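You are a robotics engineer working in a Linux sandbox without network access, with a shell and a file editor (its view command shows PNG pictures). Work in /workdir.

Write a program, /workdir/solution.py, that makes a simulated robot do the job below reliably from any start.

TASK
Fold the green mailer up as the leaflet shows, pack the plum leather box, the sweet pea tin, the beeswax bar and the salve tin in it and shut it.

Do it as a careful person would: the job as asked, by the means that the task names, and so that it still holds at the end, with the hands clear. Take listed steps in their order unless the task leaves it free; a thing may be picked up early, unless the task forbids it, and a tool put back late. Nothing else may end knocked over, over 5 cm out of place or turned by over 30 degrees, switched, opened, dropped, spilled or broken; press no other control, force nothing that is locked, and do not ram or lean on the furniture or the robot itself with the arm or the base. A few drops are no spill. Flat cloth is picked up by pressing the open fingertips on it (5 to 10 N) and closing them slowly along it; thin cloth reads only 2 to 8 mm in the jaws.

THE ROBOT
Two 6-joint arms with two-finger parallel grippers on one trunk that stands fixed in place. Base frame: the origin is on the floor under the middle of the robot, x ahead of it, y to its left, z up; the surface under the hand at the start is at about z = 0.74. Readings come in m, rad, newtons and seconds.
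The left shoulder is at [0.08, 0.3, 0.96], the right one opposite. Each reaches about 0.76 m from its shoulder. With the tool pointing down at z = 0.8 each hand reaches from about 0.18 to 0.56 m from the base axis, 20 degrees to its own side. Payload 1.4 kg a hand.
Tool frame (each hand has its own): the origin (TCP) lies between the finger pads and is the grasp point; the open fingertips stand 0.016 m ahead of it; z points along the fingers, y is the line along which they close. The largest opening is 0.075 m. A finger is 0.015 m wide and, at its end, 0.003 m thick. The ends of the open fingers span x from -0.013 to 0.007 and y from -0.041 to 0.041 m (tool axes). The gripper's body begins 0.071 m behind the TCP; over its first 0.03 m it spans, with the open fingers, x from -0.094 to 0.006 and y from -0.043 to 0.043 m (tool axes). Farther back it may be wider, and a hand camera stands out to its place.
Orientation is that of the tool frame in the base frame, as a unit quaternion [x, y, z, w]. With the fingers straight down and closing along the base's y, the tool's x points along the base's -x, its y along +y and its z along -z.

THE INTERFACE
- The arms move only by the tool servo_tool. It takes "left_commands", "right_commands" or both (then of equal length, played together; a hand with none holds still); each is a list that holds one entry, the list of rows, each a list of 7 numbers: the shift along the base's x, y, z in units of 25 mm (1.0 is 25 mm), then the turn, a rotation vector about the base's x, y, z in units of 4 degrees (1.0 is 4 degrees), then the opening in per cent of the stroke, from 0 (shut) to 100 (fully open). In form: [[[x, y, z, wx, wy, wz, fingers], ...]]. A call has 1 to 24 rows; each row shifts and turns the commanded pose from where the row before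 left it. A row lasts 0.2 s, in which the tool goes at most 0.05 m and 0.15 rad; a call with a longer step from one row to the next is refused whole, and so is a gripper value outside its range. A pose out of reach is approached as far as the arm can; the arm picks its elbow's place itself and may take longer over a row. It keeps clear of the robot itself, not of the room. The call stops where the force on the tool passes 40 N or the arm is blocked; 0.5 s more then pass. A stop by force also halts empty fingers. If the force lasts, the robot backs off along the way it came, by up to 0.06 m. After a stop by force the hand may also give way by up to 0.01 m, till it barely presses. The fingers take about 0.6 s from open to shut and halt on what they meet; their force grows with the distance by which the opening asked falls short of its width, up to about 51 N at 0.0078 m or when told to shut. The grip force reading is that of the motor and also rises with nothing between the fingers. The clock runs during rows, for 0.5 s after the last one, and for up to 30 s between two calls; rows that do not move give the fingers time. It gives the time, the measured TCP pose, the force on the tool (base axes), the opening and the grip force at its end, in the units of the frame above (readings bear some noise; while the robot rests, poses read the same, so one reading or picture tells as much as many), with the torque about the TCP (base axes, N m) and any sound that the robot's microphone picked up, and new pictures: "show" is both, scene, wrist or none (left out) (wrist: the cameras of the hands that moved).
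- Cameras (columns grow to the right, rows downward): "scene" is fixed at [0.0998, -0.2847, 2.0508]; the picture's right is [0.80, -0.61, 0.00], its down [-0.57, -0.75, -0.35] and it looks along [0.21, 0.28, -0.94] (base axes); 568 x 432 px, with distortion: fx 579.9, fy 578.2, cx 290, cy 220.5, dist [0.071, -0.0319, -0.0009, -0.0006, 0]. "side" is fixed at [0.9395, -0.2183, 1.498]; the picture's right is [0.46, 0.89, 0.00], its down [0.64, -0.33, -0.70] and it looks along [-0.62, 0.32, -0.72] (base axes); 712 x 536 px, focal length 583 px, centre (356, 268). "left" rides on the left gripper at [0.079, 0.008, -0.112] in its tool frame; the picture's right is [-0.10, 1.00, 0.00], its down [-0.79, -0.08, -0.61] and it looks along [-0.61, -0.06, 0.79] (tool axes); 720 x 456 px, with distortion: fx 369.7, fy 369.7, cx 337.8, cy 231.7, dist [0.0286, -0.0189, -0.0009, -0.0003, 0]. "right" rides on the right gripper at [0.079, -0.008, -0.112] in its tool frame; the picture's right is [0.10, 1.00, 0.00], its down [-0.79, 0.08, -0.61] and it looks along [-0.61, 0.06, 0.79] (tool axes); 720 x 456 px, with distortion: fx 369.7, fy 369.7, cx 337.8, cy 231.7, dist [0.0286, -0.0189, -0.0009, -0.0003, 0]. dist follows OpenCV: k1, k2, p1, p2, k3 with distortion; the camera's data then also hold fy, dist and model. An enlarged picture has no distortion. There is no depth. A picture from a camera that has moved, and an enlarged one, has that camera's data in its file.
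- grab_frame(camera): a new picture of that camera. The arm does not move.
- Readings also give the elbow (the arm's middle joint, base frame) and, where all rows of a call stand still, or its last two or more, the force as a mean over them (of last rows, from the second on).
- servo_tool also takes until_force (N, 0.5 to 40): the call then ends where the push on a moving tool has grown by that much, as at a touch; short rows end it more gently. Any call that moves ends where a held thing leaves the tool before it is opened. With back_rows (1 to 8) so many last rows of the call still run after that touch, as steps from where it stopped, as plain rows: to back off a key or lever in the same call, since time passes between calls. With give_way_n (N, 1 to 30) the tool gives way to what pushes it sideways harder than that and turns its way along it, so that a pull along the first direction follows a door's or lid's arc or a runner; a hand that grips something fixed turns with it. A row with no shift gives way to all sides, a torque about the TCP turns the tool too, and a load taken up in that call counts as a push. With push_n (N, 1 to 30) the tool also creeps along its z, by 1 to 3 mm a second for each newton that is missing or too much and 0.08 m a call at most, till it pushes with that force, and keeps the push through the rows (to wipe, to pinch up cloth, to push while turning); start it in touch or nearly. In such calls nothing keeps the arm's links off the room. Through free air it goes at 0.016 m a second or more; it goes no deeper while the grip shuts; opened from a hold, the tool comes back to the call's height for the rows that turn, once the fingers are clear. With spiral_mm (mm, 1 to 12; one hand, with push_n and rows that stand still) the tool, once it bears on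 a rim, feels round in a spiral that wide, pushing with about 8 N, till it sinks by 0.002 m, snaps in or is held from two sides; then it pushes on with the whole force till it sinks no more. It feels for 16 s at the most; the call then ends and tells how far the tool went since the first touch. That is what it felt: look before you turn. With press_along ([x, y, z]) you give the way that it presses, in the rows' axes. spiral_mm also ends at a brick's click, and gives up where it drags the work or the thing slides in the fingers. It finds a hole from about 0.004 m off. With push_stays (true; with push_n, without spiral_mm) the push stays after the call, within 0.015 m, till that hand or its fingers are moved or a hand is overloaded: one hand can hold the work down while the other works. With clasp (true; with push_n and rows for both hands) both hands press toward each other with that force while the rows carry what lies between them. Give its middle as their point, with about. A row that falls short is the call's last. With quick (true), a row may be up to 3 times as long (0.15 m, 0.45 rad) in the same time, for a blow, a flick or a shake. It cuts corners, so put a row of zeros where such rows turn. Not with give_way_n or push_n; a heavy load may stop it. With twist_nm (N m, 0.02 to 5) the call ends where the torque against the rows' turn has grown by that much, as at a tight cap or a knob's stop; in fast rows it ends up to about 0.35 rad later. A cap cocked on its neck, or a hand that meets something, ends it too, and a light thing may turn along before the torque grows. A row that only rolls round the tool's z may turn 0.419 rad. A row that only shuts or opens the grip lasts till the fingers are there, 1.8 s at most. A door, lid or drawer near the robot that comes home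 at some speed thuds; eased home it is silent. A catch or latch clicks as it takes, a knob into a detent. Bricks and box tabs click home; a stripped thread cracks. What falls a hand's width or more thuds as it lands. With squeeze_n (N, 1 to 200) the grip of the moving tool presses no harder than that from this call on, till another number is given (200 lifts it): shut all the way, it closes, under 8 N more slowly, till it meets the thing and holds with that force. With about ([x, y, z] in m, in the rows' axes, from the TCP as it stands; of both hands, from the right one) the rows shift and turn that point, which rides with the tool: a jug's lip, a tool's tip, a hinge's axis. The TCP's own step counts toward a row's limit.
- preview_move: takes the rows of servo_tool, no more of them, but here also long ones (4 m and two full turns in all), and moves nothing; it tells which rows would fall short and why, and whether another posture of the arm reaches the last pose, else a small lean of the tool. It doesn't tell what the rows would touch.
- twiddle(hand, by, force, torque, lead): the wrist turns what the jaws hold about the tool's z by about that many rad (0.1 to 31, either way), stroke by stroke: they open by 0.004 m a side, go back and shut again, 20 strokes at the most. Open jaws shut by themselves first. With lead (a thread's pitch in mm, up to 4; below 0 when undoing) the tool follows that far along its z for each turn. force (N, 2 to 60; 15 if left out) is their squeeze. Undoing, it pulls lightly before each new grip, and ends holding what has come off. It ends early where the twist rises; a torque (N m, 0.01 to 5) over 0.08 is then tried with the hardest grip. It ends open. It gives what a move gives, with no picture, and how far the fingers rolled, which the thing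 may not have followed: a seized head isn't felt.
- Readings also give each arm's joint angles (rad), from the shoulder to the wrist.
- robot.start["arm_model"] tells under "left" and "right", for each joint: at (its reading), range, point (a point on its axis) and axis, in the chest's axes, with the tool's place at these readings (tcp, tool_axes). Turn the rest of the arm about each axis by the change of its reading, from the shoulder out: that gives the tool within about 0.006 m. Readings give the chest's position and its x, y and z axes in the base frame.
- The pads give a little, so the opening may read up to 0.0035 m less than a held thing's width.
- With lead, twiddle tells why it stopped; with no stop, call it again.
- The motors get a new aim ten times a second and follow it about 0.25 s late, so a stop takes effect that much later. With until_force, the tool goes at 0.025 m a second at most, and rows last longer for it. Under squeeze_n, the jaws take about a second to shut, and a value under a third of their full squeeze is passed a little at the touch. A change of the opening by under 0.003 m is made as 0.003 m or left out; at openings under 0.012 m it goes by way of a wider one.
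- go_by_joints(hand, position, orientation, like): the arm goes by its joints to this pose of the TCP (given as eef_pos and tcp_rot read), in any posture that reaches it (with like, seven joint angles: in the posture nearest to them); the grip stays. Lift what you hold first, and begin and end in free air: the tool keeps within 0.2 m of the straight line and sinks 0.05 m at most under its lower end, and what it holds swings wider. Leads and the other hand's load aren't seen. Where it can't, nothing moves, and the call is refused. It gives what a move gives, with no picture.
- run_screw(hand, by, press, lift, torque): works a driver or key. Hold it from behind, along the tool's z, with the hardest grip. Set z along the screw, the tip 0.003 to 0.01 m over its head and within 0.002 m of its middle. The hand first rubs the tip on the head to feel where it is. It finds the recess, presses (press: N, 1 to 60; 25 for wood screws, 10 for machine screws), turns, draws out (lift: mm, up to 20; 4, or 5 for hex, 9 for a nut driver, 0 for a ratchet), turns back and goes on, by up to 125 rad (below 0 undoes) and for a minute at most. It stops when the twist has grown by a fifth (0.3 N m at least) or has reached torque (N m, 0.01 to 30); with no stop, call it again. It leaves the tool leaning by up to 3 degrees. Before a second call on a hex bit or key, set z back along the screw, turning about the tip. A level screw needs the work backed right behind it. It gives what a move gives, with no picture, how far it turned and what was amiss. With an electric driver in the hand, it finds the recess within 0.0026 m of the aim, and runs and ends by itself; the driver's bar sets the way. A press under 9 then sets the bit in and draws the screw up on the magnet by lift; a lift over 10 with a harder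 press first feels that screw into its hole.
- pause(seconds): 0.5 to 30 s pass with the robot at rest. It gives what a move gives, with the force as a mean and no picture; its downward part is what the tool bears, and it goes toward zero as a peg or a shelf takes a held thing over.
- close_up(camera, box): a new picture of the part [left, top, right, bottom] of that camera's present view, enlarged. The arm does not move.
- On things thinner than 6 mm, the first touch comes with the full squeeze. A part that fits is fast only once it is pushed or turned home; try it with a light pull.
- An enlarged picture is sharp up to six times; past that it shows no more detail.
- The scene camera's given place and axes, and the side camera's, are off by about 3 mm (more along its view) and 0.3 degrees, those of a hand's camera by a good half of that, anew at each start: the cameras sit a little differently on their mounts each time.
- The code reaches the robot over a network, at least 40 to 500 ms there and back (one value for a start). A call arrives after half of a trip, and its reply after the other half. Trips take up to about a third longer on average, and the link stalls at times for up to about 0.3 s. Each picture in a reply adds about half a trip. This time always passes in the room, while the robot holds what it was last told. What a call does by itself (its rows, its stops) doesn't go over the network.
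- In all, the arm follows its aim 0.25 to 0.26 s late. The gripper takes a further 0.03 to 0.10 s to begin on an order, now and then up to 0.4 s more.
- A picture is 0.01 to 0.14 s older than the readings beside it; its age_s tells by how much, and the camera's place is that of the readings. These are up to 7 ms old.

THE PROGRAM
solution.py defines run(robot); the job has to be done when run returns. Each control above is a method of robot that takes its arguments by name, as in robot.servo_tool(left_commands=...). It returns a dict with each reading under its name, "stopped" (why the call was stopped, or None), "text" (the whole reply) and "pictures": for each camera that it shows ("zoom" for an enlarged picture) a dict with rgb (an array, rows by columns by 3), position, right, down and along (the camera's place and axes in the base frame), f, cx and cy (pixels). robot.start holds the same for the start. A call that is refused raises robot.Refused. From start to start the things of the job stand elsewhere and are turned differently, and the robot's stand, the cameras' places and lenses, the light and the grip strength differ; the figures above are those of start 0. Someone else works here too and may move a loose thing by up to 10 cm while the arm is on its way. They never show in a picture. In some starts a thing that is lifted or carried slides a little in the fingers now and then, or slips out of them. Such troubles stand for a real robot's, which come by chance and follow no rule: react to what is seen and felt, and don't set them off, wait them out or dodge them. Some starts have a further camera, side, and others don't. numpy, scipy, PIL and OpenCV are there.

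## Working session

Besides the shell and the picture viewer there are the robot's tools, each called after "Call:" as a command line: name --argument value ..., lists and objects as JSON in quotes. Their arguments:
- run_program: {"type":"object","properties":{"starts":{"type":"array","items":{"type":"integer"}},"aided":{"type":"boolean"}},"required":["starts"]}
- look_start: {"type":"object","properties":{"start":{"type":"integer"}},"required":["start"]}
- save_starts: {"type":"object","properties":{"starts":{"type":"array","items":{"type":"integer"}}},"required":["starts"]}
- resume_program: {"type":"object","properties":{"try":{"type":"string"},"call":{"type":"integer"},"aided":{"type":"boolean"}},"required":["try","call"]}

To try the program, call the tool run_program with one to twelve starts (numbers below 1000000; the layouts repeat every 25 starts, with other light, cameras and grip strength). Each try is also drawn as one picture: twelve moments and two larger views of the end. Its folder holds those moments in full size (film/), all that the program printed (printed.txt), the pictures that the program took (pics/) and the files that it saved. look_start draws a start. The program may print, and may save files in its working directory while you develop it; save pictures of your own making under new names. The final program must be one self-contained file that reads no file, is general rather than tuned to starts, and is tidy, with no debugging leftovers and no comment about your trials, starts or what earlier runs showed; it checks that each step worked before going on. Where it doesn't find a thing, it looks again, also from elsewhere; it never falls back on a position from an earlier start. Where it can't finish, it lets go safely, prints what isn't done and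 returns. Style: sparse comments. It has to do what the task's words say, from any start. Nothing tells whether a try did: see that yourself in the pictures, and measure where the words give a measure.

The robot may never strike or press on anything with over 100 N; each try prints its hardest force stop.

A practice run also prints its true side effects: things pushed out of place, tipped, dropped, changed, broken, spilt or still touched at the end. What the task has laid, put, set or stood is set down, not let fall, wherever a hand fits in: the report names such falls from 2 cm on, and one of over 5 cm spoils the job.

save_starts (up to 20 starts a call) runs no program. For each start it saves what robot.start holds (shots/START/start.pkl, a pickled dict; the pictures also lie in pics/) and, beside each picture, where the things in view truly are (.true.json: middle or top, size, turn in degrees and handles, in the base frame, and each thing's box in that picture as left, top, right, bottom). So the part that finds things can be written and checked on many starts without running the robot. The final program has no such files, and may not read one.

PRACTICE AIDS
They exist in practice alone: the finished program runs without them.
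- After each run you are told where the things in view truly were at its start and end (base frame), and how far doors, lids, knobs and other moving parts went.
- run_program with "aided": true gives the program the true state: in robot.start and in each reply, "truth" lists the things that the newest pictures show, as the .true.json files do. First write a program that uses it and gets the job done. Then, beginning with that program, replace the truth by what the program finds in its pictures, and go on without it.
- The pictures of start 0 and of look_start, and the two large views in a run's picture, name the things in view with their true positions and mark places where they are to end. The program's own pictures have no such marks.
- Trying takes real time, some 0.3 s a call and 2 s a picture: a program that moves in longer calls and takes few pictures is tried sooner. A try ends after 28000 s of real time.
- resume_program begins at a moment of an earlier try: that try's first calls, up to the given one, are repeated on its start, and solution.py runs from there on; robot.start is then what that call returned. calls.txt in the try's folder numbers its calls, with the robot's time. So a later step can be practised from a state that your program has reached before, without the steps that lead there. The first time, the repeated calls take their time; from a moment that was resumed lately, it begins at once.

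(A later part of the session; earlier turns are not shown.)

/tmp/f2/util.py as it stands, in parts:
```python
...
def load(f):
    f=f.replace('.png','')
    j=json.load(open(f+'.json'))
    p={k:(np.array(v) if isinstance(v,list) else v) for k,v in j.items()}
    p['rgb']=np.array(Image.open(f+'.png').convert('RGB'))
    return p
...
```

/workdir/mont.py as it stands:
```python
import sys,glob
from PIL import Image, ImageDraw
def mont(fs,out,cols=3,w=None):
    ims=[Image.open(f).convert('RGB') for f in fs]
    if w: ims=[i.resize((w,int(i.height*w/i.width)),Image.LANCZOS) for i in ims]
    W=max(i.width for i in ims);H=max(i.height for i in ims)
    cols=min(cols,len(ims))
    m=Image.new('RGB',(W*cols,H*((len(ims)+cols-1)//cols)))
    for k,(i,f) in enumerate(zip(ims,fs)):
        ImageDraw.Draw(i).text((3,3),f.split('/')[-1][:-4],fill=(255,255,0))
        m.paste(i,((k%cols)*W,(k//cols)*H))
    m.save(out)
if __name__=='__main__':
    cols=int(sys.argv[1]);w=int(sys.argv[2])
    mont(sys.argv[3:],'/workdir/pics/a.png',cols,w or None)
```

View /workdir/runs/052_start317/film.png

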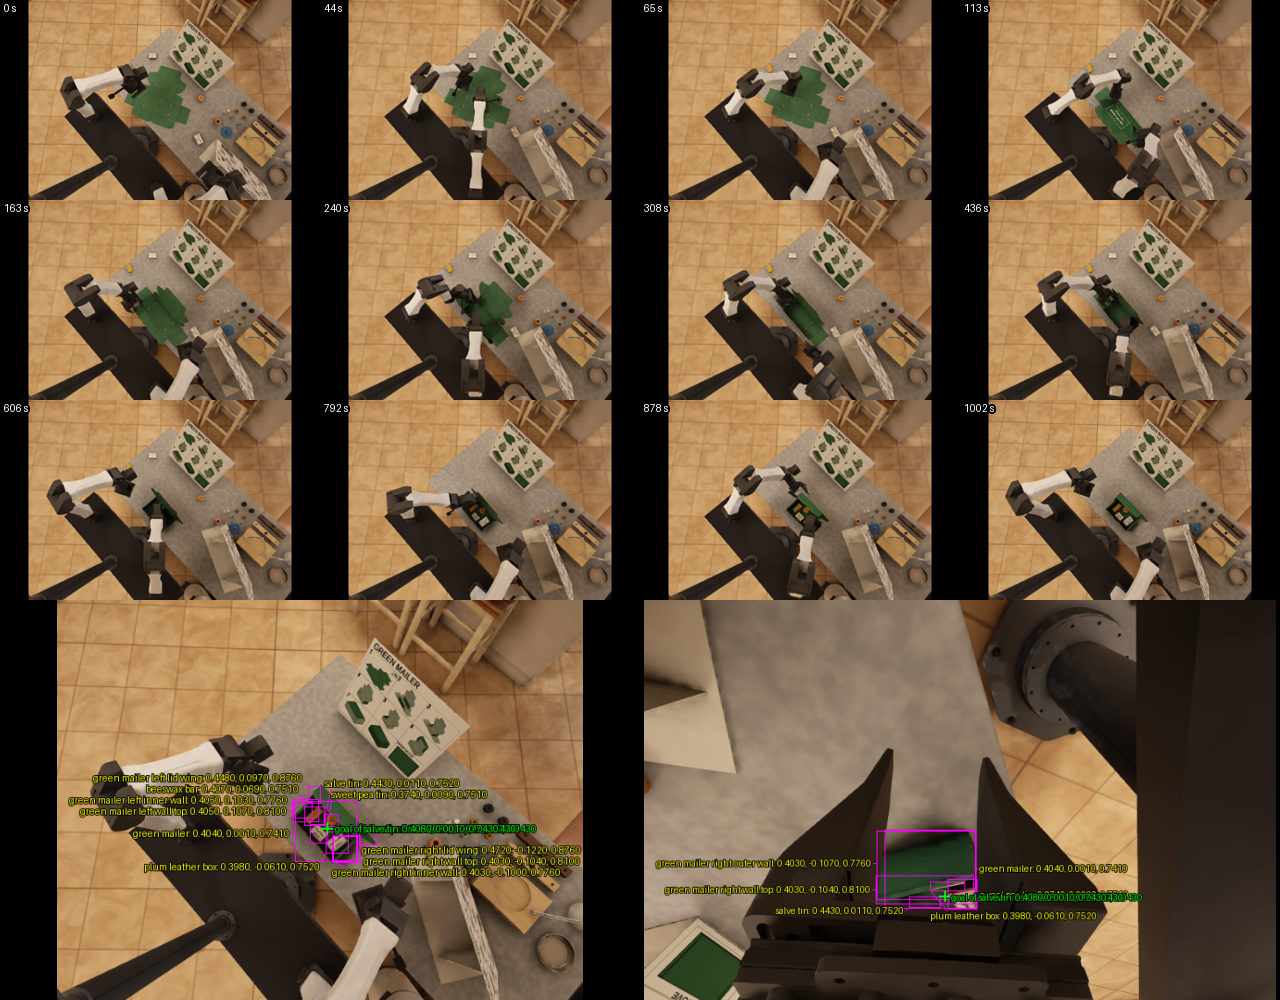

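```bash
cd /workdir; cut -c1-260 runs/052_start317/log.txt | sed -n '/STEP 31/,/STEP 33/p'; cat src/f_sight.py | head -30; sed -n 1,70p src/h_lid.py
```

```text
STEP 31 fold the right wing 1 place [ 0.406  0.001 -0.089] right side
CHECKPOINT 31 451 t=885.1 20:40:46 cpu 164
452 894s r [-6, -108, 39] e[-6, -3, -3] F[0, 1, 0] g9  
453 896s r [-5, -108, 40] e[-5, -3, -2] F[0, 1, -2] g33  
454 897s r [-3, -106, 90] e[-3, -1, -2] F[-1, 0, -3] g33  
   astride left 26 (58, 0)
455 906s l [-54, 88, 163] e[-54, -16, 71] F[0, -2, 1] g36 r [-71, -270, 143] e[22, 31, -31] F[0, 1, -3] g40  
456 908s l [-4, 106, 87] e[-4, 2, -5] F[-1, -1, 3] g36 r [-98, -302, 175] e[-3, -1, 1] F[1, 1, -2] g40  
   LOOK [105, 73] 457 908s dM [1.1, -4.1] 0.3  Lbe:90(84) Lfe:90(87) Linner:90 Louter:90 Ltop:90 Lwing:92 Rbe:90(86) Rfe:90 Rinner:91 Router:90 Rtop:89 back:89 front:89 lid:-1 tuck:51
458 911s l [-3, 107, 37] e[-3, 3, -5] F[0, 0, 2] g36  
459 914s l [-4, 106, 37] e[-4, 1, -5] F[1, -1, 3] g9  
461 916s l [-3, 103, 38] e[-3, -2, -4] F[-2, -1, 16] g9  
   wing right 0 (36, 0)
463 923s r [102, -140, 209] e[-25, 3, 89] F[-8, 1, 1] g66  
464 925s r [137, -136, 197] e[10, 6, 77] F[-4, 1, 13] g66  ['the right wrist leant on something, up to 28 N']
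TROUBLE Stopped('a hand has not got to its place') 
   LOOK [607, 476] 469 927s dM [0.8, -3.2] 0.4  Lbe:90(84) Lfe:90(87) Linner:90 Louter:90 Ltop:90 Lwing:92 Rbe:90?(85) Rfe:90? Rinner:91 Router:90? Rtop:89? back:89 front:89 lid:-1 tuck:51?
STEP 32 fold the right wing 2 place [ 0.405  0.003 -0.367] left side
CHECKPOINT 32 469 t=926.6 20:44:04 cpu 173
   wing right 0 (36, 0)
471 936s r [140, -136, 196] e[13, 6, 75] F[-2, 1, 12] g66  ['the right wrist leant on something, up to 27 N']
TROUBLE Stopped('a hand has not got to its place') 
   LOOK [598, 463] 476 938s dM [1.1, -3.2] 0.4  Lbe:90(83) Lfe:90(87) Linner:90 Louter:90 Ltop:90 Lwing:92 Rbe:90?(84) Rfe:90? Rinner:91? Router:90? Rtop:89? back:89 front:89 lid:-1 tuck:51?
STEP 33 fold the right wing 3 place [ 0.405  0.003 -0.443] left side


class Sight(Rig):
    """Keeps the belief up to date from pictures."""

    def __init__(self, robot):
        super().__init__(robot)
        self.things, self.packed, self.cargo, self.fixed, self.tables, self.dropped = {}, {}, {}, {}, {}, set()
        self.home, self.edge, self.bounds, self.tries = None, None, mm(245, 275, 440, 355), Counter()

    def view(self, camera, picture):
        view = View(camera, picture, self.arms.get(camera))
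        self.belief.aim(view)
        balls = [body(hand, arm.links + self.belief[hand + ' joints'], arm.gap, FINE) for hand, arm in self.arms.items()]
        view.hide([(apply(self.belief.trunk, X[0]), radii) for X, radii in balls], list(self.things.values()))
        view.balance(self.tables.get(camera, TABLE_COLOUR))
        self.tables[camera] = view.table
        return view

    def grab(self, camera):
        return self.view(camera, self.call('grab_frame', camera=camera)['pictures'][camera])

    def zoom(self, camera, points):
        """An enlarged view of these points by a fixed camera."""
        whole = self.fixed[camera]
        uv, size = whole.project(points), np.array(whole.shape[::-1])
        half = np.clip((np.ptp(uv, axis=0) / size).max() + 0.06, 0.17, 1) * size / 2
        middle = np.clip((uv.min(0) + uv.max(0)) / 2, half, size - half)
        box = [int(v) for v in (*(middle - half), *(middle + half))]
        return self.view(camera, self.call('close_up', camera=camera, box=box)['pictures']['zoom'])


# Shutting: angles of the lid and the tuck, the tool's lean toward the robot, the push away from the robot and down.
LOWER = ((12, 67, -5, 0, 1.6), (28, 67, -8, 0, 1.8), (42, 67, -6, 0.5, 2))
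TUCK_IN = ((45, 80, -2, 2, 2.4), (45, 98, 6, 4.1, 2.7), (45, 113, 12, 5, 2.9), (57, 113, 23, 4.7, 2.9), (69, 111, 31, 4.4, 2.9))
PRESS = ((76, 101, 20, 1, 3.5), (84, 95, 8, 0, 4), (90, 90, 2, 0, 7))
LID_END = 0.2635
# How the lid may stand after a try at shutting it.
OUTCOMES = ({'lid': 88, 'tuck': 92}, {'lid': 48, 'tuck': 69}, {'lid': 16, 'tuck': 66})


class Lid(Work):
    """The strokes that fold the tuck and the wings and shut the lid."""

    def plan_tuck(self, hand, angle, lid):
        s, now = SIDE[hand], self.belief.angles
        states = [{'tuck': a, 'lid': np.interp(a, (max(40, now['tuck']), angle), (now['lid'], lid))} for a in steps(now['tuck'], angle, 13)]
        frames = np.array([self.belief.poses(state)['tuck'] for state in states])
        options, strokes = list(product(range(20, 86, 5), (1, -1), (24, 34), (45, 66))), []
        for slant, sign, along, across in options:
            z = -np.cos(rad(slant)) * EX - s * np.sin(rad(slant)) * EY
            path = frames @ by_tip(facing(z, sign * np.cross(EZ, z)), LID_END * EX + mm(along, s * across, 1.4))
            strokes.append([shifted(path[0], -0.06 * path[0][:3, 2]), *path[[0, *range(len(path))]]])
        stations = [Station(self.room(hand), 0.044), Station(self.room(hand, None, ['tuck']), 0.044)]
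        stations += [Station(self.room(hand, state, ['tuck']), 0.004) for state in states]
        best, worst = choose(hand, np.array(strokes), stations, [((slant - 50) / 20) ** 2 for slant, *_ in options])
        log('   tuck', hand, round(worst), options[best])
        if worst < TIGHT:
            entry, _, *path = strokes[best]
            plan = Plan(worst, hand, Aim(entry, 0.044), [Aim(T, 0) for T in path])
            plan.states = states
            return plan

    def fold_tuck(self, plan):
        """Pinch the tuck and turn it."""
        hand, (grip, *arc) = plan.hand, self.begin(plan)
        self.move({hand: [Aim(shifted(grip.T, -0.045 * grip.T[:3, 2]), rows=2), Aim(grip.T)]}, 0.015)
        self.move({hand: [Aim(grip.T, 0.015), Aim(grip.T, 0, rows=3)]}, rest=1, squeeze_n=40)
        self.move({hand: arc}, 0.012, 0.11, rest=1)
        self.report()
        self.creased('tuck', plan.states[-1]['tuck'] - 5)
        back = [aim for aim, state in zip(arc, plan.states[1:]) if state['tuck'] > self.belief.angles['tuck'] - 7][::-1]
        T = back[-1].T
        self.move({hand: back + [Aim(T, 0.03, rows=4), Aim(shifted(T, -0.06 * T[:3, 2]))]}, 0.018, 0.13, squeeze_n=200)

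    def plan_wing(self, hand):
        """One open finger swings the wing round, while the other passes behind the lid."""
        s, wing, now, gap = SIDE[hand], f'{hand} wing', self.belief.angles, 0.066
        angles = steps(min(now[wing], 90) - 1, 135, 14)
        states = [{wing: a, 'lid': now['lid'] + 8 * np.cos(rad(a)) * min((a - angles[0]) / 20, 1)} for a in angles]
        frames = [self.belief.poses(state)[wing] for state in states]
        points = [apply(frame, mm(192, s * 140, -3 * np.clip(np.cos(rad(a)) * 2, 0, 1))) for a, frame in zip(angles, frames)]
        points.insert(0, points[0] - 0.018 * frames[0][:3, 2])
        lid, options, strokes = self.belief.poses()['lid'][:3, :3], list(product(range(20, 61, 8), (0, -12, 12, 24))), []
        for slant, swing in options:
            R = lid @ rot(EX, s * rad(swing)) @ facing(-np.sin(rad(slant)) * EX - s * np.cos(rad(slant)) * EY, EX)
            strokes.append([by_tip(R, point, TIP + (0.005, np.sign(R[:, 1] @ lid[:, 2]) * gap / 2, 0)) for point in points])
        pushes = [1.15 * crease(wing, a, angles[0]) / 0.044 * frame[:3, 2] for a, frame in zip(angles, frames)]
        stations = [Station(self.room(hand), gap)] + [Station(self.room(hand, state, [wing]), gap, push) for state, push in zip(states, pushes)]
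        best, worst = choose(hand, np.array(strokes), stations, [((slant - 36) / 10) ** 2 + (swing / 8) ** 2 for slant, swing in options])
        log('   wing', hand, round(worst), options[best])
        if worst < TIGHT:
            entry, *path = strokes[best]
            return Plan(worst, hand, Aim(entry, gap), [Aim(T, gap, push) for T, push in zip(path, pushes)])

    def fold_wing(self, plan, gap):
        """Swing a wing round and squeeze it flat against the lid."""
        hand, path = plan.hand, self.begin(plan)
        self.move({hand: path[:1]}, 0.01)
        self.move({hand: path[1:]}, 0.007)
```

```bash
cd /workdir; python3 mont.py 2 640 runs/052_start317/film/00_0s.png runs/052_start317/film/09_*.png runs/052_start317/film/10_*.png runs/052_start317/film/11_*.png; ls shots | head -80 | tr '\n' ' '; cat shots/17/pics/000_scene.true.json | head -c 3000
```

```text
0 1 10 11 12 13 14 15 16 17 18 19 2 20 21 22 23 24 3 4 5 6 7 8 9 {"time_s": 0.0, "things": [{"name": "green mailer", "centre": [0.42, 0.08, 0.741], "size": [0.216, 0.133, 0.003], "yaw": -64.0, "tilt": 0, "foot_top_z": [0.74, 0.743], "box": [240, 217, 330, 314]}, {"name": "plum leather box", "centre": [0.465, -0.302, 0.749], "size": [0.07, 0.045, 0.018], "yaw": -110.0, "tilt": 0, "foot_top_z": [0.74, 0.758], "box": [381, 164, 411, 187]}, {"name": "green mailer inside", "top": [0.424, 0.081, 0.743], "size": [0.172, 0.106], "yaw": -64.0}, {"name": "sweet pea tin", "centre": [0.675, 0.404, 0.748], "size": [0.06, 0.042, 0.017], "yaw": -44.0, "tilt": 0, "foot_top_z": [0.74, 0.757], "box": [111, 235, 136, 262]}, {"name": "beeswax bar", "centre": [0.471, 0.453, 0.748], "size": [0.07, 0.03, 0.017], "yaw": 63.0, "tilt": 0, "foot_top_z": [0.74, 0.757], "box": [126, 320, 158, 337]}, {"name": "salve tin", "centre":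 [0.699, -0.109, 0.749], "size": [0.048, 0.048, 0.018], "yaw": 145.0, "tilt": 0, "foot_top_z": [0.74, 0.758], "box": [280, 137, 298, 154]}, {"name": "leaflet", "centre": [0.471, -0.6, 0.873], "size": [0.42, 0.193, 0.265], "yaw": 90.0, "tilt": 0, "foot_top_z": [0.74, 1.005], "box": [398, 43, 583, 186]}, {"name": "green mailer left inner wall", "centre": [0.326, 0.274, 0.741], "handles": [[0.314, 0.298, 0.741]], "moves": "turns", "axis": [0.9, 0.44, 0.0], "pivot": [0.34, 0.244, 0.741], "now": 0.0, "shut_open": [90.0, 0.0], "box": [209, 312, 268, 365]}, {"name": "green mailer left wall top", "centre": [0.342, 0.241, 0.741], "moves": "turns", "axis": [0.9, 0.44, 0.0], "pivot": [0.343, 0.238, 0.741], "now": 0.0, "shut_open": [90.0, 0.0], "box": [225, 311, 270, 341]}, {"name": "green mailer right front ear", "centre": [0.39, -0.085, 0.741], "handles": [[0.404, -0.105, 0.741]], "moves": "turns", "axis": [-0.9, -0.44, 0.0], "pivot": [0.375, -0.059, 0.741], "now": -0.0, "shut_open": [90.0, 0.0], "box": [331, 225, 358, 256]}, {"name": "follower disc", "centre": [0.65, -0.41, 0.753], "size": [0.08, 0.08, 0.026], "yaw": 90.0, "tilt": 0, "foot_top_z": [0.74, 0.766], "box": [373, 97, 401, 122]}, {"name": "pusher block", "centre": [0.65, -0.31, 0.76], "size": [0.04, 0.04, 0.04], "yaw": 90.0, "tilt": 0, "foot_top_z": [0.74, 0.78], "box": [351, 112, 367, 132]}, {"name": "green mailer left back ear", "centre": [0.45, 0.244, 0.741], "handles": [[0.436, 0.265, 0.741]], "moves": "turns", "axis": [0.9, 0.44, 0.0], "pivot": [0.465, 0.218, 0.741], "now": 0.0, "shut_open": [90.0, 0.0], "box": [211, 272, 240, 305]}, {"name": "green mailer left outer wall", "centre": [0.358, 0.208, 0.741], "moves": "turns", "axis": [0.9, 0.44, 0.0], "pivot": [0.373, 0.177, 0.741], "now": 0.0, "shut_open": [90.0, 0.0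], "box": [224, 286, 286, 340]}, {"name": "green mailer right inner wall", "centre": [0.515, -0.115, 0.741], "handles": [[0.526, -0.139, 0.741]], "moves": "turns", "axis": [-0.9, -0.44, 0.0], "pivot": [0.5, -0.085, 0.741], "now": 0.0, "shut_open": [90.0, 0.0], "box": [302, 177, 354, 218]}, {"name": "green mailer left lid wing", "centre": [0.547,
```

View /workdir/pics/a.png

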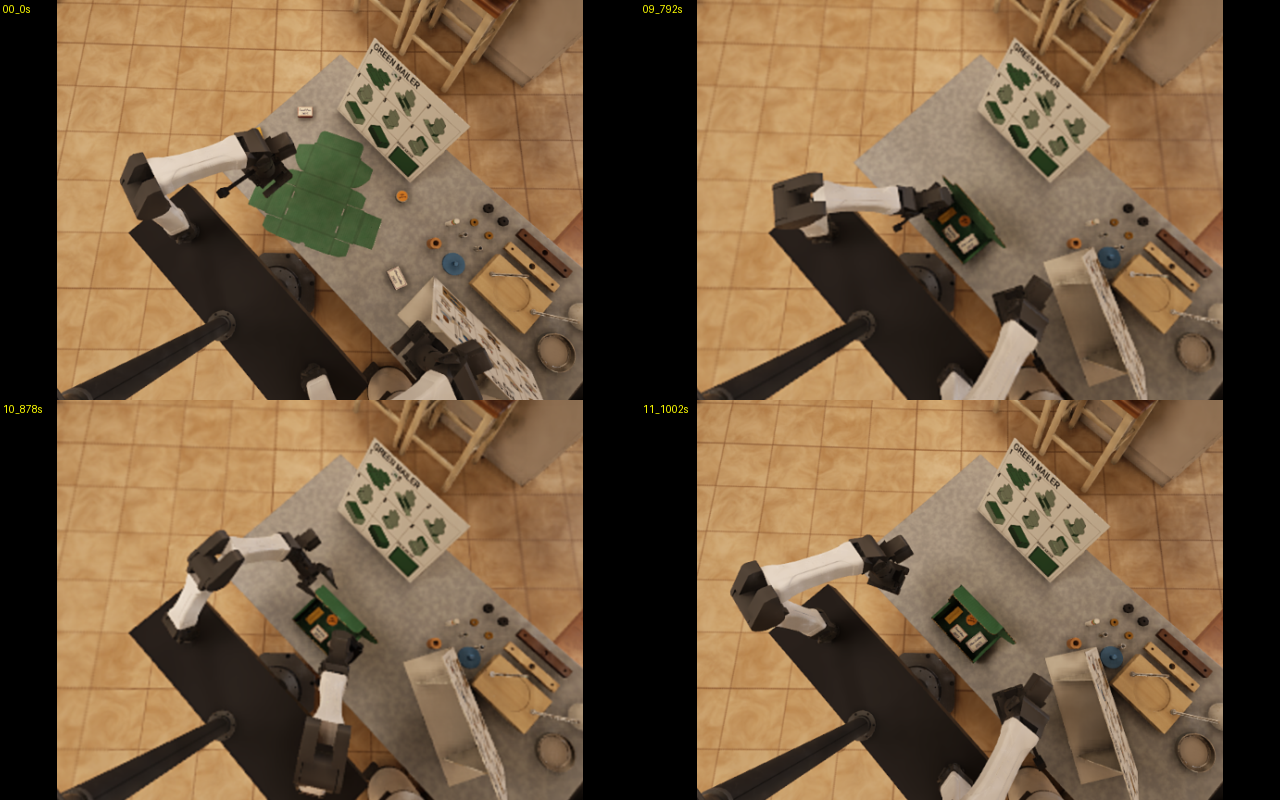

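```bash
cd /workdir; cat > v1.py <<'E'
import json,glob,numpy as np
for s in range(25):
    things={}
    for f in glob.glob(f'shots/{s}/pics/*.true.json'):
        for t in json.load(open(f))['things']:
            things[(t['name'],tuple(t.get('centre',t.get('top'))))]=t
    home=[t for t in things.values() if t['name']=='green mailer'][0]['centre']
    out=[]
    for t in things.values():
        if 'mailer' in t['name'] or t['name'] in('plum leather box','sweet pea tin','beeswax bar','salve tin') or 'size' not in t or 'foot_top_z' not in t: continue
        c=np.array(t['centre']); a=np.radians(t['yaw']); R=np.array([[np.cos(a),-np.sin(a)],[np.sin(a),np.cos(a)]])
        C=np.array([c[:2]+R@(np.array(t['size'][:2])/2*(i,j)) for i in(-1,1) for j in(-1,1)])
        if t['foot_top_z'][1]>0.8 and np.abs(C[:,1]).min()<0.75 and C[:,0].min()<0.85:
            out.append(f"{t['name']} x{C[:,0].min():.2f}..{C[:,0].max():.2f} y{C[:,1].min():.2f}..{C[:,1].max():.2f} z{t['foot_top_z'][1]:.2f} [dx{C[:,0].min()-home[0]:.2f} dy{C[:,1].max()-home[1]:.2f}]")
    print(s,home[:2],'; '.join(out))
E
python3 v1.py; cut -c1-220 runs/052_start317/log.txt | sed -n '1,/STEP 3/p' | grep -v '^   ' | head -50; grep -l 'leant' runs/05[012]_*/log.txt; grep -h 'leant' runs/05[012]_*/log.txt | cut -c1-220 | head -20
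```

```text
0 [0.307, 0.091] 
1 [0.306, 0.019] 
2 [0.376, 0.053] 
3 [0.345, 0.069] 
4 [0.302, -0.008] 
5 [0.435, -0.029] 
6 [0.415, 0.062] 
7 [0.341, -0.006] leaflet x0.27..0.47 y-0.96..-0.54 z1.00 [dx-0.07 dy-0.53]
8 [0.434, -0.129] 
9 [0.378, -0.022] 
10 [0.371, -0.09] 
11 [0.319, 0.061] 
12 [0.347, -0.072] 
13 [0.386, -0.133] 
14 [0.333, 0.052] 
15 [0.312, 0.016] 
16 [0.422, 0.034] 
17 [0.42, 0.08] leaflet x0.37..0.57 y-0.81..-0.39 z1.00 [dx-0.05 dy-0.47]
18 [0.419, 0.033] 
19 [0.34, -0.02] 
20 [0.453, 0.027] 
21 [0.363, -0.022] 
22 [0.38, -0.007] 
23 [0.35, 0.087] 
24 [0.36, 0.037] 
wall clock 19:44:03
STEP 1 find the mailer 1 place [0. 0. 0.] None None
CHECKPOINT 01 0 t=0 19:44:03 cpu 1
1 6s l [118, 145, 82] e[-1, 0, -2] F[-6, 3, 0] g70 r [-66, -171, 81] e[-1, 5, -4] F[-5, -3, 0] g70  
4 11s l [6, 166, 114] e[0, 1, -1] F[3, -1, -1] g70 r [-141, -138, 114] e[0, 0, 0] F[4, 2, 0] g70  
7 16s l [80, 126, 61] e[-1, 1, -3] F[-5, 0, 0] g70 r [-63, -171, 64] e[0, 0, -1] F[-4, -2, 0] g70  
STEP 2 start the back wall 1 place [ 0.415  0.083 25.953] None None
CHECKPOINT 02 9 t=15.9 19:45:16 cpu 13
10 32s l [88, 154, 35] e[0, 2, -2] F[-5, -1, 2] g50 r [24, -63, 30] e[-1, 1, -2] F[-3, -3, 1] g70  
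11 33s r [20, -64, 6] e[-5, 0, -6] F[2, 2, 2] g70  
12 36s r [24, -62, 5] e[-1, 2, 2] F[-3, -5, 22] g70  
14 38s l [85, 156, 7] e[-3, 3, -3] F[0, 1, 2] g50  
15 40s l [85, 155, 7] e[-3, 2, -3] F[-4, 0, 1] g50  
16 41s l [86, 153, 10] e[-1, 0, 0] F[-5, 1, 1] g50  
17 43s l [86, 151, 1] e[-1, -2, -1] F[0, 1, 5] g50  
18 44s l [84, 142, 1] e[-4, 0, -1] F[-7, 6, 2] g50  
19 47s l [85, 124, 48] e[1, -2, 4] F[-3, 4, -1] g50  
21 49s l [85, 138, 76] e[0, -2, 2] F[-2, -1, -2] g50  
26 55s r [25, -65, 34] e[1, -1, 1] F[0, -1, -2] g70  
27 60s l [100, 132, 42] e[0, -1, -2] F[-5, 2, 0] g75 r [-264, -297, 175] e[-2, 1, 1] F[4, 1, 2] g40  
29 62s l [97, 134, 22] e[-3, 1, -3] F[1, 0, 2] g75  
30 64s l [100, 133, 25] e[0, 0, 0] F[0, 0, -3] g75  
31 65s l [99, 136, 8] e[-1, 3, -2] F[0, 0, 1] g75  
32 67s l [98, 136, 1] e[-2, 3, -2] F[1, 0, 3] g75  
33 69s l [98, 137, 1] e[-1, 4, -2] F[-1, 1, 5] g60  
34 75s l [86, 25, 29] e[-7, 7, 4] F[0, 1, 3] g60  
35 79s l [89, 21, 20] e[-2, 3, -1] F[-4, 2, 3] g60  
37 81s l [88, 22, 20] e[-2, 3, -1] F[-3, 2, 4] g60  
38 82s l [93, 19, 24] e[3, 0, 2] F[-3, 2, 2] g75  
39 84s l [71, 31, 55] e[1, 2, 0] F[4, -1, -1] g75  
STEP 3 fold the back wall 1 place [ 0.382  0.01  -4.995] None None
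runs/050_start215/log.txt
runs/050_start217/log.txt
runs/050_start223/log.txt
runs/052_start317/log.txt
runs/052_start321/log.txt
383 855s l [77, 46, 190] e[-1, 1, 1] F[-3, 2, 7] g2  ['the right forearm leant on something, up to 4 N']
369 698s l [81, 66, 195] e[-1, 0, 1] F[-6, 2, 5] g2  ['the right forearm leant on something, up to 10 N']
371 702s l [28, 112, 241] e[0, 0, -2] F[5, -2, 0] g30  ['the right forearm leant on something, up to 26 N']
379 727s l [86, 65, 124] e[2, -4, -1] F[-6, 1, 2] g66  ['the right forearm leant on something, up to 4 N']
460 765s l [66, 65, 194] e[-4, -1, 3] F[-5, 0, 4] g2  ['the right forearm leant on something, up to 7 N']
462 769s l [16, 121, 235] e[-2, 0, -2] F[4, 0, -2] g29  ['the right forearm leant on something, up to 20 N']
464 925s r [137, -136, 197] e[10, 6, 77] F[-4, 1, 13] g66  ['the right wrist leant on something, up to 28 N']
471 936s r [140, -136, 196] e[13, 6, 75] F[-2, 1, 12] g66  ['the right wrist leant on something, up to 27 N']
478 949s r [141, -136, 196] e[14, 7, 74] F[-4, 2, 12] g66  ['the right wrist leant on something, up to 24 N']
485 960s r [142, -135, 196] e[15, 7, 74] F[-2, 2, 13] g66  ['the right wrist leant on something, up to 25 N']
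492 970s r [143, -134, 196] e[16, 8, 75] F[-6, 3, 12] g66  ['the right wrist leant on something, up to 24 N']
499 980s r [144, -133, 196] e[17, 9, 75] F[-4, 2, 11] g66  ['the right wrist leant on something, up to 23 N']
505 989s l [-4, 105, 37] e[-5, 0, -5] F[3, -2, -3] g9  ['the right wrist leant on something, up to 7 N']
509 1000s l [-92, 282, 155] e[5, -14, -19] F[0, 0, -2] g39 r [-82, -291, 173] e[10, 13, -1] F[4, 0, 1] g40  ['the right wrist leant on something, up to 7 N']
425 698s l [71, 65, 189] e[-5, -1, 1] F[-6, 0, 6] g2  ['the right forearm leant on something, up to 11 N']
427 702s l [29, 121, 237] e[-2, 0, -2] F[4, -2, -2] g30  ['the right forearm leant on something, up to 19 N']
```

```bash
cd /workdir; grep -n -B12 -A4 'leant' runs/052_start321/log.txt | cut -c1-240; grep -n -B6 -A2 'leant' runs/050_start217/log.txt | cut -c1-240; cat src/c_space.py | sed -n 1,135p
```

```text
452-411 671s r [0, -104, 91] e[0, 1, -1] F[-3, -2, 0] g36  
453-   LOOK [72, 19] 412 671s dM [1.5, -5.4] 0.1  Lbe:90?(86) Lfe:90(86) Linner:89 Louter:90 Ltop:90 Lwing:1 Rbe:90(87) Rfe:90(83) Rinner:94(90) Router:90 Rtop:85(90) Rwing:-1 back:89 front:89
454-   LOOK [545, 432] 416 671s dM [1.1, -5.2] 0.3  Lbe:90?(85) Lfe:90?(86) Linner:89? Louter:90? Ltop:90? Lwing:1? Rbe:90(87) Rfe:90(83) Rinner:94(90) Router:90 Rtop:85(90) Rwing:-1 back:89 front:89
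455-417 678s r [-2, -106, 41] e[-2, -1, -1] F[1, 0, 3] g36  
456-418 680s r [-3, -106, 40] e[-3, -2, -2] F[0, 0, 4] g9  
457-419 682s r [-1, -102, 42] e[-1, 4, 0] F[0, 2, 11] g9  
458-   tuck left 18 (65, 1, 34, 66)
459-420 688s l [54, 119, 252] e[-15, -2, -5] F[-6, -2, -1] g44  
460-421 689s l [69, 120, 255] e[0, 0, -3] F[-5, -3, -1] g44  
461-   LOOK [110, 69] 422 689s dM [0.7, -4.7] 0.2  Lbe:90?(86) Lfe:90?(86) Linner:89 Louter:90? Ltop:90? Lwing:1 Rbe:90(87) Rfe:90(83) Rinner:95(90) Router:90 Rtop:86(90) Rwing:-1 back:89 front:89
462-423 691s l [68, 65, 231] e[-1, -1, -1] F[5, 2, 0] g44  
463-424 694s l [67, 65, 232] e[-2, -1, 0] F[3, 1, 0] g2  
464:425 698s l [71, 65, 189] e[-5, -1, 1] F[-6, 0, 6] g2  ['the right forearm leant on something, up to 11 N']
465-   MID 426 698s dM [0.7, -4.7] 0.2  Lbe:90?(86) Lfe:90?(86) Linner:89? Louter:90? Ltop:90? Lwing:-3(2) Rbe:90(87) Rfe:90(83) Rinner:94(90) Router:90 Rtop:86(90) Rwing:-1 back:89 front:89 lid:-10(1) tuck:110(-0)
466:427 702s l [29, 121, 237] e[-2, 0, -2] F[4, -2, -2] g30  ['the right forearm leant on something, up to 19 N']
467-   LOOK [701, 585] 431 702s dM [0.2, -5.3] -0.1  Lbe:90?(85) Lfe:90?(86) Linner:89? Louter:90? Ltop:90? Lwing:-1(0) Rbe:90(88) Rfe:90(83) Rinner:94(90) Router:90 Rtop:86(90) Rwing:-1 back:88 front:89 lid:-10?(-6) tuck:69
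468-STEP 29 fold the left wing 1 place [ 0.405 -0.003  0.072] right side
469-CHECKPOINT 29 431 t=702.0 20:32:25 cpu 151
470-   wing left 0 (36, 0)
407-   tuck left 0 (50, 1, 24, 66)
408-364 686s l [63, 111, 256] e[-6, -1, -5] F[-5, -1, -1] g44  
409-365 687s l [70, 110, 257] e[1, -2, -4] F[-6, -2, -1] g44  
410-   LOOK [139, 115] 366 687s dM [-0.5, -0.2] -0.1  Lbe:90?(86) Lfe:90? Linner:90 Louter:90? Ltop:90? Rbe:90 Rfe:90(82) Rinner:90 Router:90 Rtop:91 back:89 front:90
411-367 690s l [67, 63, 217] e[-1, -3, -5] F[0, 0, 1] g44  
412-368 693s l [67, 63, 217] e[-1, -3, -5] F[0, 2, 3] g2  
413:369 698s l [81, 66, 195] e[-1, 0, 1] F[-6, 2, 5] g2  ['the right forearm leant on something, up to 10 N']
414-   MID 370 698s dM [-0.5, 3.8] -0.1  Lbe:90?(86) Lfe:90? Linner:90? Louter:90? Ltop:90? Rbe:90 Rfe:90(82) Rinner:90 Router:90 Rtop:91 back:89? front:90 lid:-9(0) tuck:99(-1)
415:371 702s l [28, 112, 241] e[0, 0, -2] F[5, -2, 0] g30  ['the right forearm leant on something, up to 26 N']
416-   LOOK [567, 424] 375 702s dM [-0.4, -0.5] 0.5  Lbe:90?(86) Lfe:90? Linner:90? Louter:90? Ltop:90? Rbe:90 Rfe:90(86) Rinner:90 Router:90 Rtop:91 back:88 front:90 lid:-9?(-6) tuck:72
417-STEP 25 fold the left wing 1 place [0.404 0.007 0.474] right side
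418-CHECKPOINT 25 375 t=702.4 15:54:24 cpu 132
419-   wing left 0 (36, 0)
420-376 721s l [131, 140, 109] e[-1, -2, -5] F[0, 1, 2] g66  
421-   LOOK [113, 96] 377 721s dM [0.1, -0.2] 0.4  Lbe:90(86) Lfe:90? Linner:90? Louter:90? Ltop:90? Rbe:90 Rfe:90(86) Rinner:90 Router:90 Rtop:91 back:88 front:90 lid:-9?(-6) tuck:72?
422-378 723s l [116, 140, 115] e[2, -3, -2] F[7, 2, 0] g66  
423:379 727s l [86, 65, 124] e[2, -4, -1] F[-6, 1, 2] g66  ['the right forearm leant on something, up to 4 N']
424-   MID 380 727s dM [-0.9, -1.2] 0.4  Lbe:90(86) Lfe:90? Linner:90? Louter:90? Ltop:90 Lwing:147(1) Rbe:90 Rfe:90(86) Rinner:90 Router:90 Rtop:91 back:88 front:90 lid:-6 tuck:72
425-      force left [ 0.7 -0.1 -0.1] ff [ 2.4 -2.4 -0.6]


def finger_balls():
    """Rows of x, y (outward from the pad), z and radius in mm."""
    balls = []
    for z, r, n in ((14.5, 1.5, 3), (8, 2, 3), (0, 2.4, 4), (-10, 3, 5), (-22, 5, 5), (-36, 8, 5), (-52, 11, 5), (-64, 12, 5)):
        slant = max(-94, -6 - (16 - z) * 88 / 73)
        for t in np.linspace(0, 1, n):
            thick = max(min(r, 3), r * (1 - 0.4 * t))
            balls.append((6 - r + t * (slant + 1.5 * thick - 6 + r), thick, z, thick))
    return balls


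def tool_balls(hand, finger, rail, links):
    """Centres of the hand's balls, the radii of these and of the links' balls, and the jaw that carries each."""
    eye = np.array([90, 8 * SIDE[hand], -122])
    balls = [(x, jaw * y, z, r, jaw) for x, y, z, r in finger for jaw in (1, -1)]
    balls += [(*ball, 0) for ball in rail]
    balls += [(-44, 0, -115, 32, 0), (-44, 0, -140, 33, 0), (-44, 0, -170, 42, 0), (*eye, 20, 0)]
    balls += [(*(eye * (t, t, 1)), 10, 0) for t in (0, 0.22, 0.44, 0.66)]
    balls = np.array(balls, float)
    return balls[:, :3] / 1000, np.r_[balls[:, 3], links] / 1000, balls[:, 4]


FINE = {hand: tool_balls(hand, finger_balls(),
                         [(x, y, -86, 15) for x in (-79, -56, -32, -9) for y in (-28, 0, 28)]
                         + [(x, y, -78, 7) for x in (-87, -1) for y in (-36, 36)],
                         (41, 42, 41, 35, 35, 35, 52, 52, 46, 38, 38, 38)) for hand in HANDS}
COARSE = {hand: tool_balls(hand, [(-3, 2, 4, 13), (-17, 5, -22, 24), (-14, 10, -55, 25), (-48, 9, -50, 24), (-81, 11, -64, 19)],
                           [(x, y, -85, 28) for x in (-74, -14) for y in (-23, 23)],
                           (40, 45, 50, 42, 35, 35, 54, 85, 46, 38, 38, 38)) for hand in HANDS}


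def body(hand, q, gap, model):
    """Centres and radii of balls that cover the hand and the arm, for several sets of joint angles."""
    centres, radii, jaws = model[hand]
    centres = centres + np.outer(jaws * gap / 2, EY)
    T, points, axes = joint_frames(hand, np.reshape(q, (-1, 6)))
    _, shoulder, elbow, top, wrist, _ = points.transpose(1, 0, 2)
    knee = elbow + (top - elbow) * 0.29 + np.cross(top - elbow, axes[:, 1]) * 0.175
    links = [wrist + 0.063 * SIDE[hand] * axes[:, 4], (wrist + top) / 2] + [top + t * (knee - top) for t in (0, 0.24, 0.48, 0.72, 1)]
    links += [(knee + elbow) / 2] + [elbow + t * (shoulder - elbow) for t in (0, 0.25, 0.5, 0.75)]
    tool = centres @ T[:, :3, :3].transpose(0, 2, 1) + T[:, None, :3, 3]
    return np.concatenate([tool, np.stack(links, 1)], 1), radii


def box_distance(X, T, half):
    beyond = np.abs(apply(inv(T), X)) - half
    return np.linalg.norm(np.maximum(beyond, 0), axis=-1) + np.minimum(beyond.max(-1), 0)


STAND = [(pose(p=(0.025, 0, 0.82)), mm(135, 440, 30)), (pose(p=(0.025, 0, 0.85)), mm(138, 160, 18)),
         (pose(p=(-0.1, 0, 1.2)), mm(40, 40, 400))]
MARGINS = np.r_[np.clip(0.14 * np.linalg.norm(FINE['left'][0] - TIP, axis=1) - 0.003, -0.002, 0.014), np.full(12, 0.016)]
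ARM_MARGIN, STAND_MARGIN = 0.026, 0.016
TIGHT = 100


def stand_room(X, radii):
    return np.min([(box_distance(X[:, :-3], *box) - radii[:-3]).min(1) for box in STAND], 0)


def apart(left, right):
    (X, a), (Y, b) = left, right
    return (np.linalg.norm(X[:, :, None] - Y[:, None], axis=-1) - a[:, None] - b).min((1, 2))


def overlap(X, radii, others):
    flat, (centres, sizes) = X.reshape(-1, 3).astype(np.float32), (np.float32(part) for part in others)
    room = np.sqrt(np.abs((flat ** 2).sum(1) + (centres ** 2).sum(1)[:, None] - 2 * centres @ flat.T)) - sizes[:, None]
    return (radii - room.min(0).reshape(X.shape[:2])).max(1)


class Space:
    """What a hand keeps clear of: the table, panels, boxes, the robot's stand and the other arm.

    The arms keep apart both where they are and where their motors' aims lead, as the robot's own check asks."""

    def __init__(self, belief, panels, boxes, cargo, arm=None, lead=None):
        self.belief, self.panels, self.boxes, self.cargo, self.arm, self.lead = belief, panels, boxes, cargo, arm, lead

    def beside(self, hand, T, gap, push=(0, 0, 0)):
        q = self.belief.links(hand, T)
        lead = q - self.belief[hand + ' joints'] + give(hand, q, push)
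        arm, lead = ((X[0], radii) for X, radii in (body(hand, angles, gap, COARSE) for angles in (q, lead)))
        return Space(self.belief, self.panels, self.boxes, self.cargo, arm, lead)

    def room(self, X, reach):
        room = X[:, 2] - TABLE_Z
        for T, half in self.boxes:
            near = np.flatnonzero(X[:, 2] < T[2, 3] + np.abs(T[2, :3]) @ half + reach)
            room[near] = np.minimum(room[near], box_distance(X[near], T, half))
        for name, T in self.panels.items():
            off = np.abs(X @ T[:3, 2] - T[:3, 3] @ T[:3, 2] - CARD / 2) - CARD / 2
            near = np.flatnonzero(off < reach)
            flat = (X[near] - T[:3, 3]) @ T[:3, :2]
            beyond = PANELS[name].beyond(flat)
            room[near] = np.minimum(room[near], np.hypot(np.maximum(beyond, 0), np.maximum(off[near], 0)))
        return room

    def pierced(self, hand, T, gap):
        """For sequences of tool poses: at which of them a finger has passed through a panel."""
        centres, _, jaws = FINE[hand]
        X = (centres + np.outer(jaws * gap / 2, EY)) @ np.swapaxes(T[..., :3, :3], -1, -2) + T[..., None, :3, 3]
        hits = np.zeros(X.shape[:-1], bool)[..., 1:, :]
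        for name, frame in self.panels.items():
            local = apply(inv(frame), X) - CARD / 2 * EZ
            before, after = local[..., :-1, :, :], local[..., 1:, :, :]
            over = before[..., 2] * after[..., 2] < 0
            before, after = before[over], after[over]
            flat = (before + (after - before) * before[:, 2:] / (before - after)[:, 2:])[:, :2]
            hits[over] |= PANELS[name].beyond(flat) < 0.002
        return np.cumsum(hits.any(-1), -1) > 0

    def cost(self, hand, T, gap, extra=0.0, push=(0, 0, 0)):
        """Roughly the square, in mm, of how much room is missing at each tool pose; over TIGHT is too little."""
        q = self.belief.links(hand, T)
        lead = q - self.belief[hand + ' joints']
        cost = (np.maximum(0.115 - joint_room(lead), 0) * 110) ** 2
        live = np.flatnonzero(cost < 400)
        cost[cost >= 400] = 1e4
        if not len(live):
            return cost
        lead = lead[live] + give(hand, q[live], push)
        cost[live] += (np.maximum(0.04 - joint_room(lead), 0) * 100) ** 2
        lack = np.zeros(len(live))
        for angles, other in ((q[live], self.arm), (lead, self.lead)):
            X, radii = body(hand, angles, gap, COARSE)
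            lack = np.maximum(lack, STAND_MARGIN - stand_room(X, radii))
            if other:
                lack = np.maximum(lack, overlap(X, radii, other) + ARM_MARGIN + extra)
        cost[live] += (800 * lack) ** 2
        live = live[cost[live] < 400]
        X, radii = body(hand, q[live], gap, FINE)
        reach = np.tile(radii + MARGINS + extra, len(live))
```

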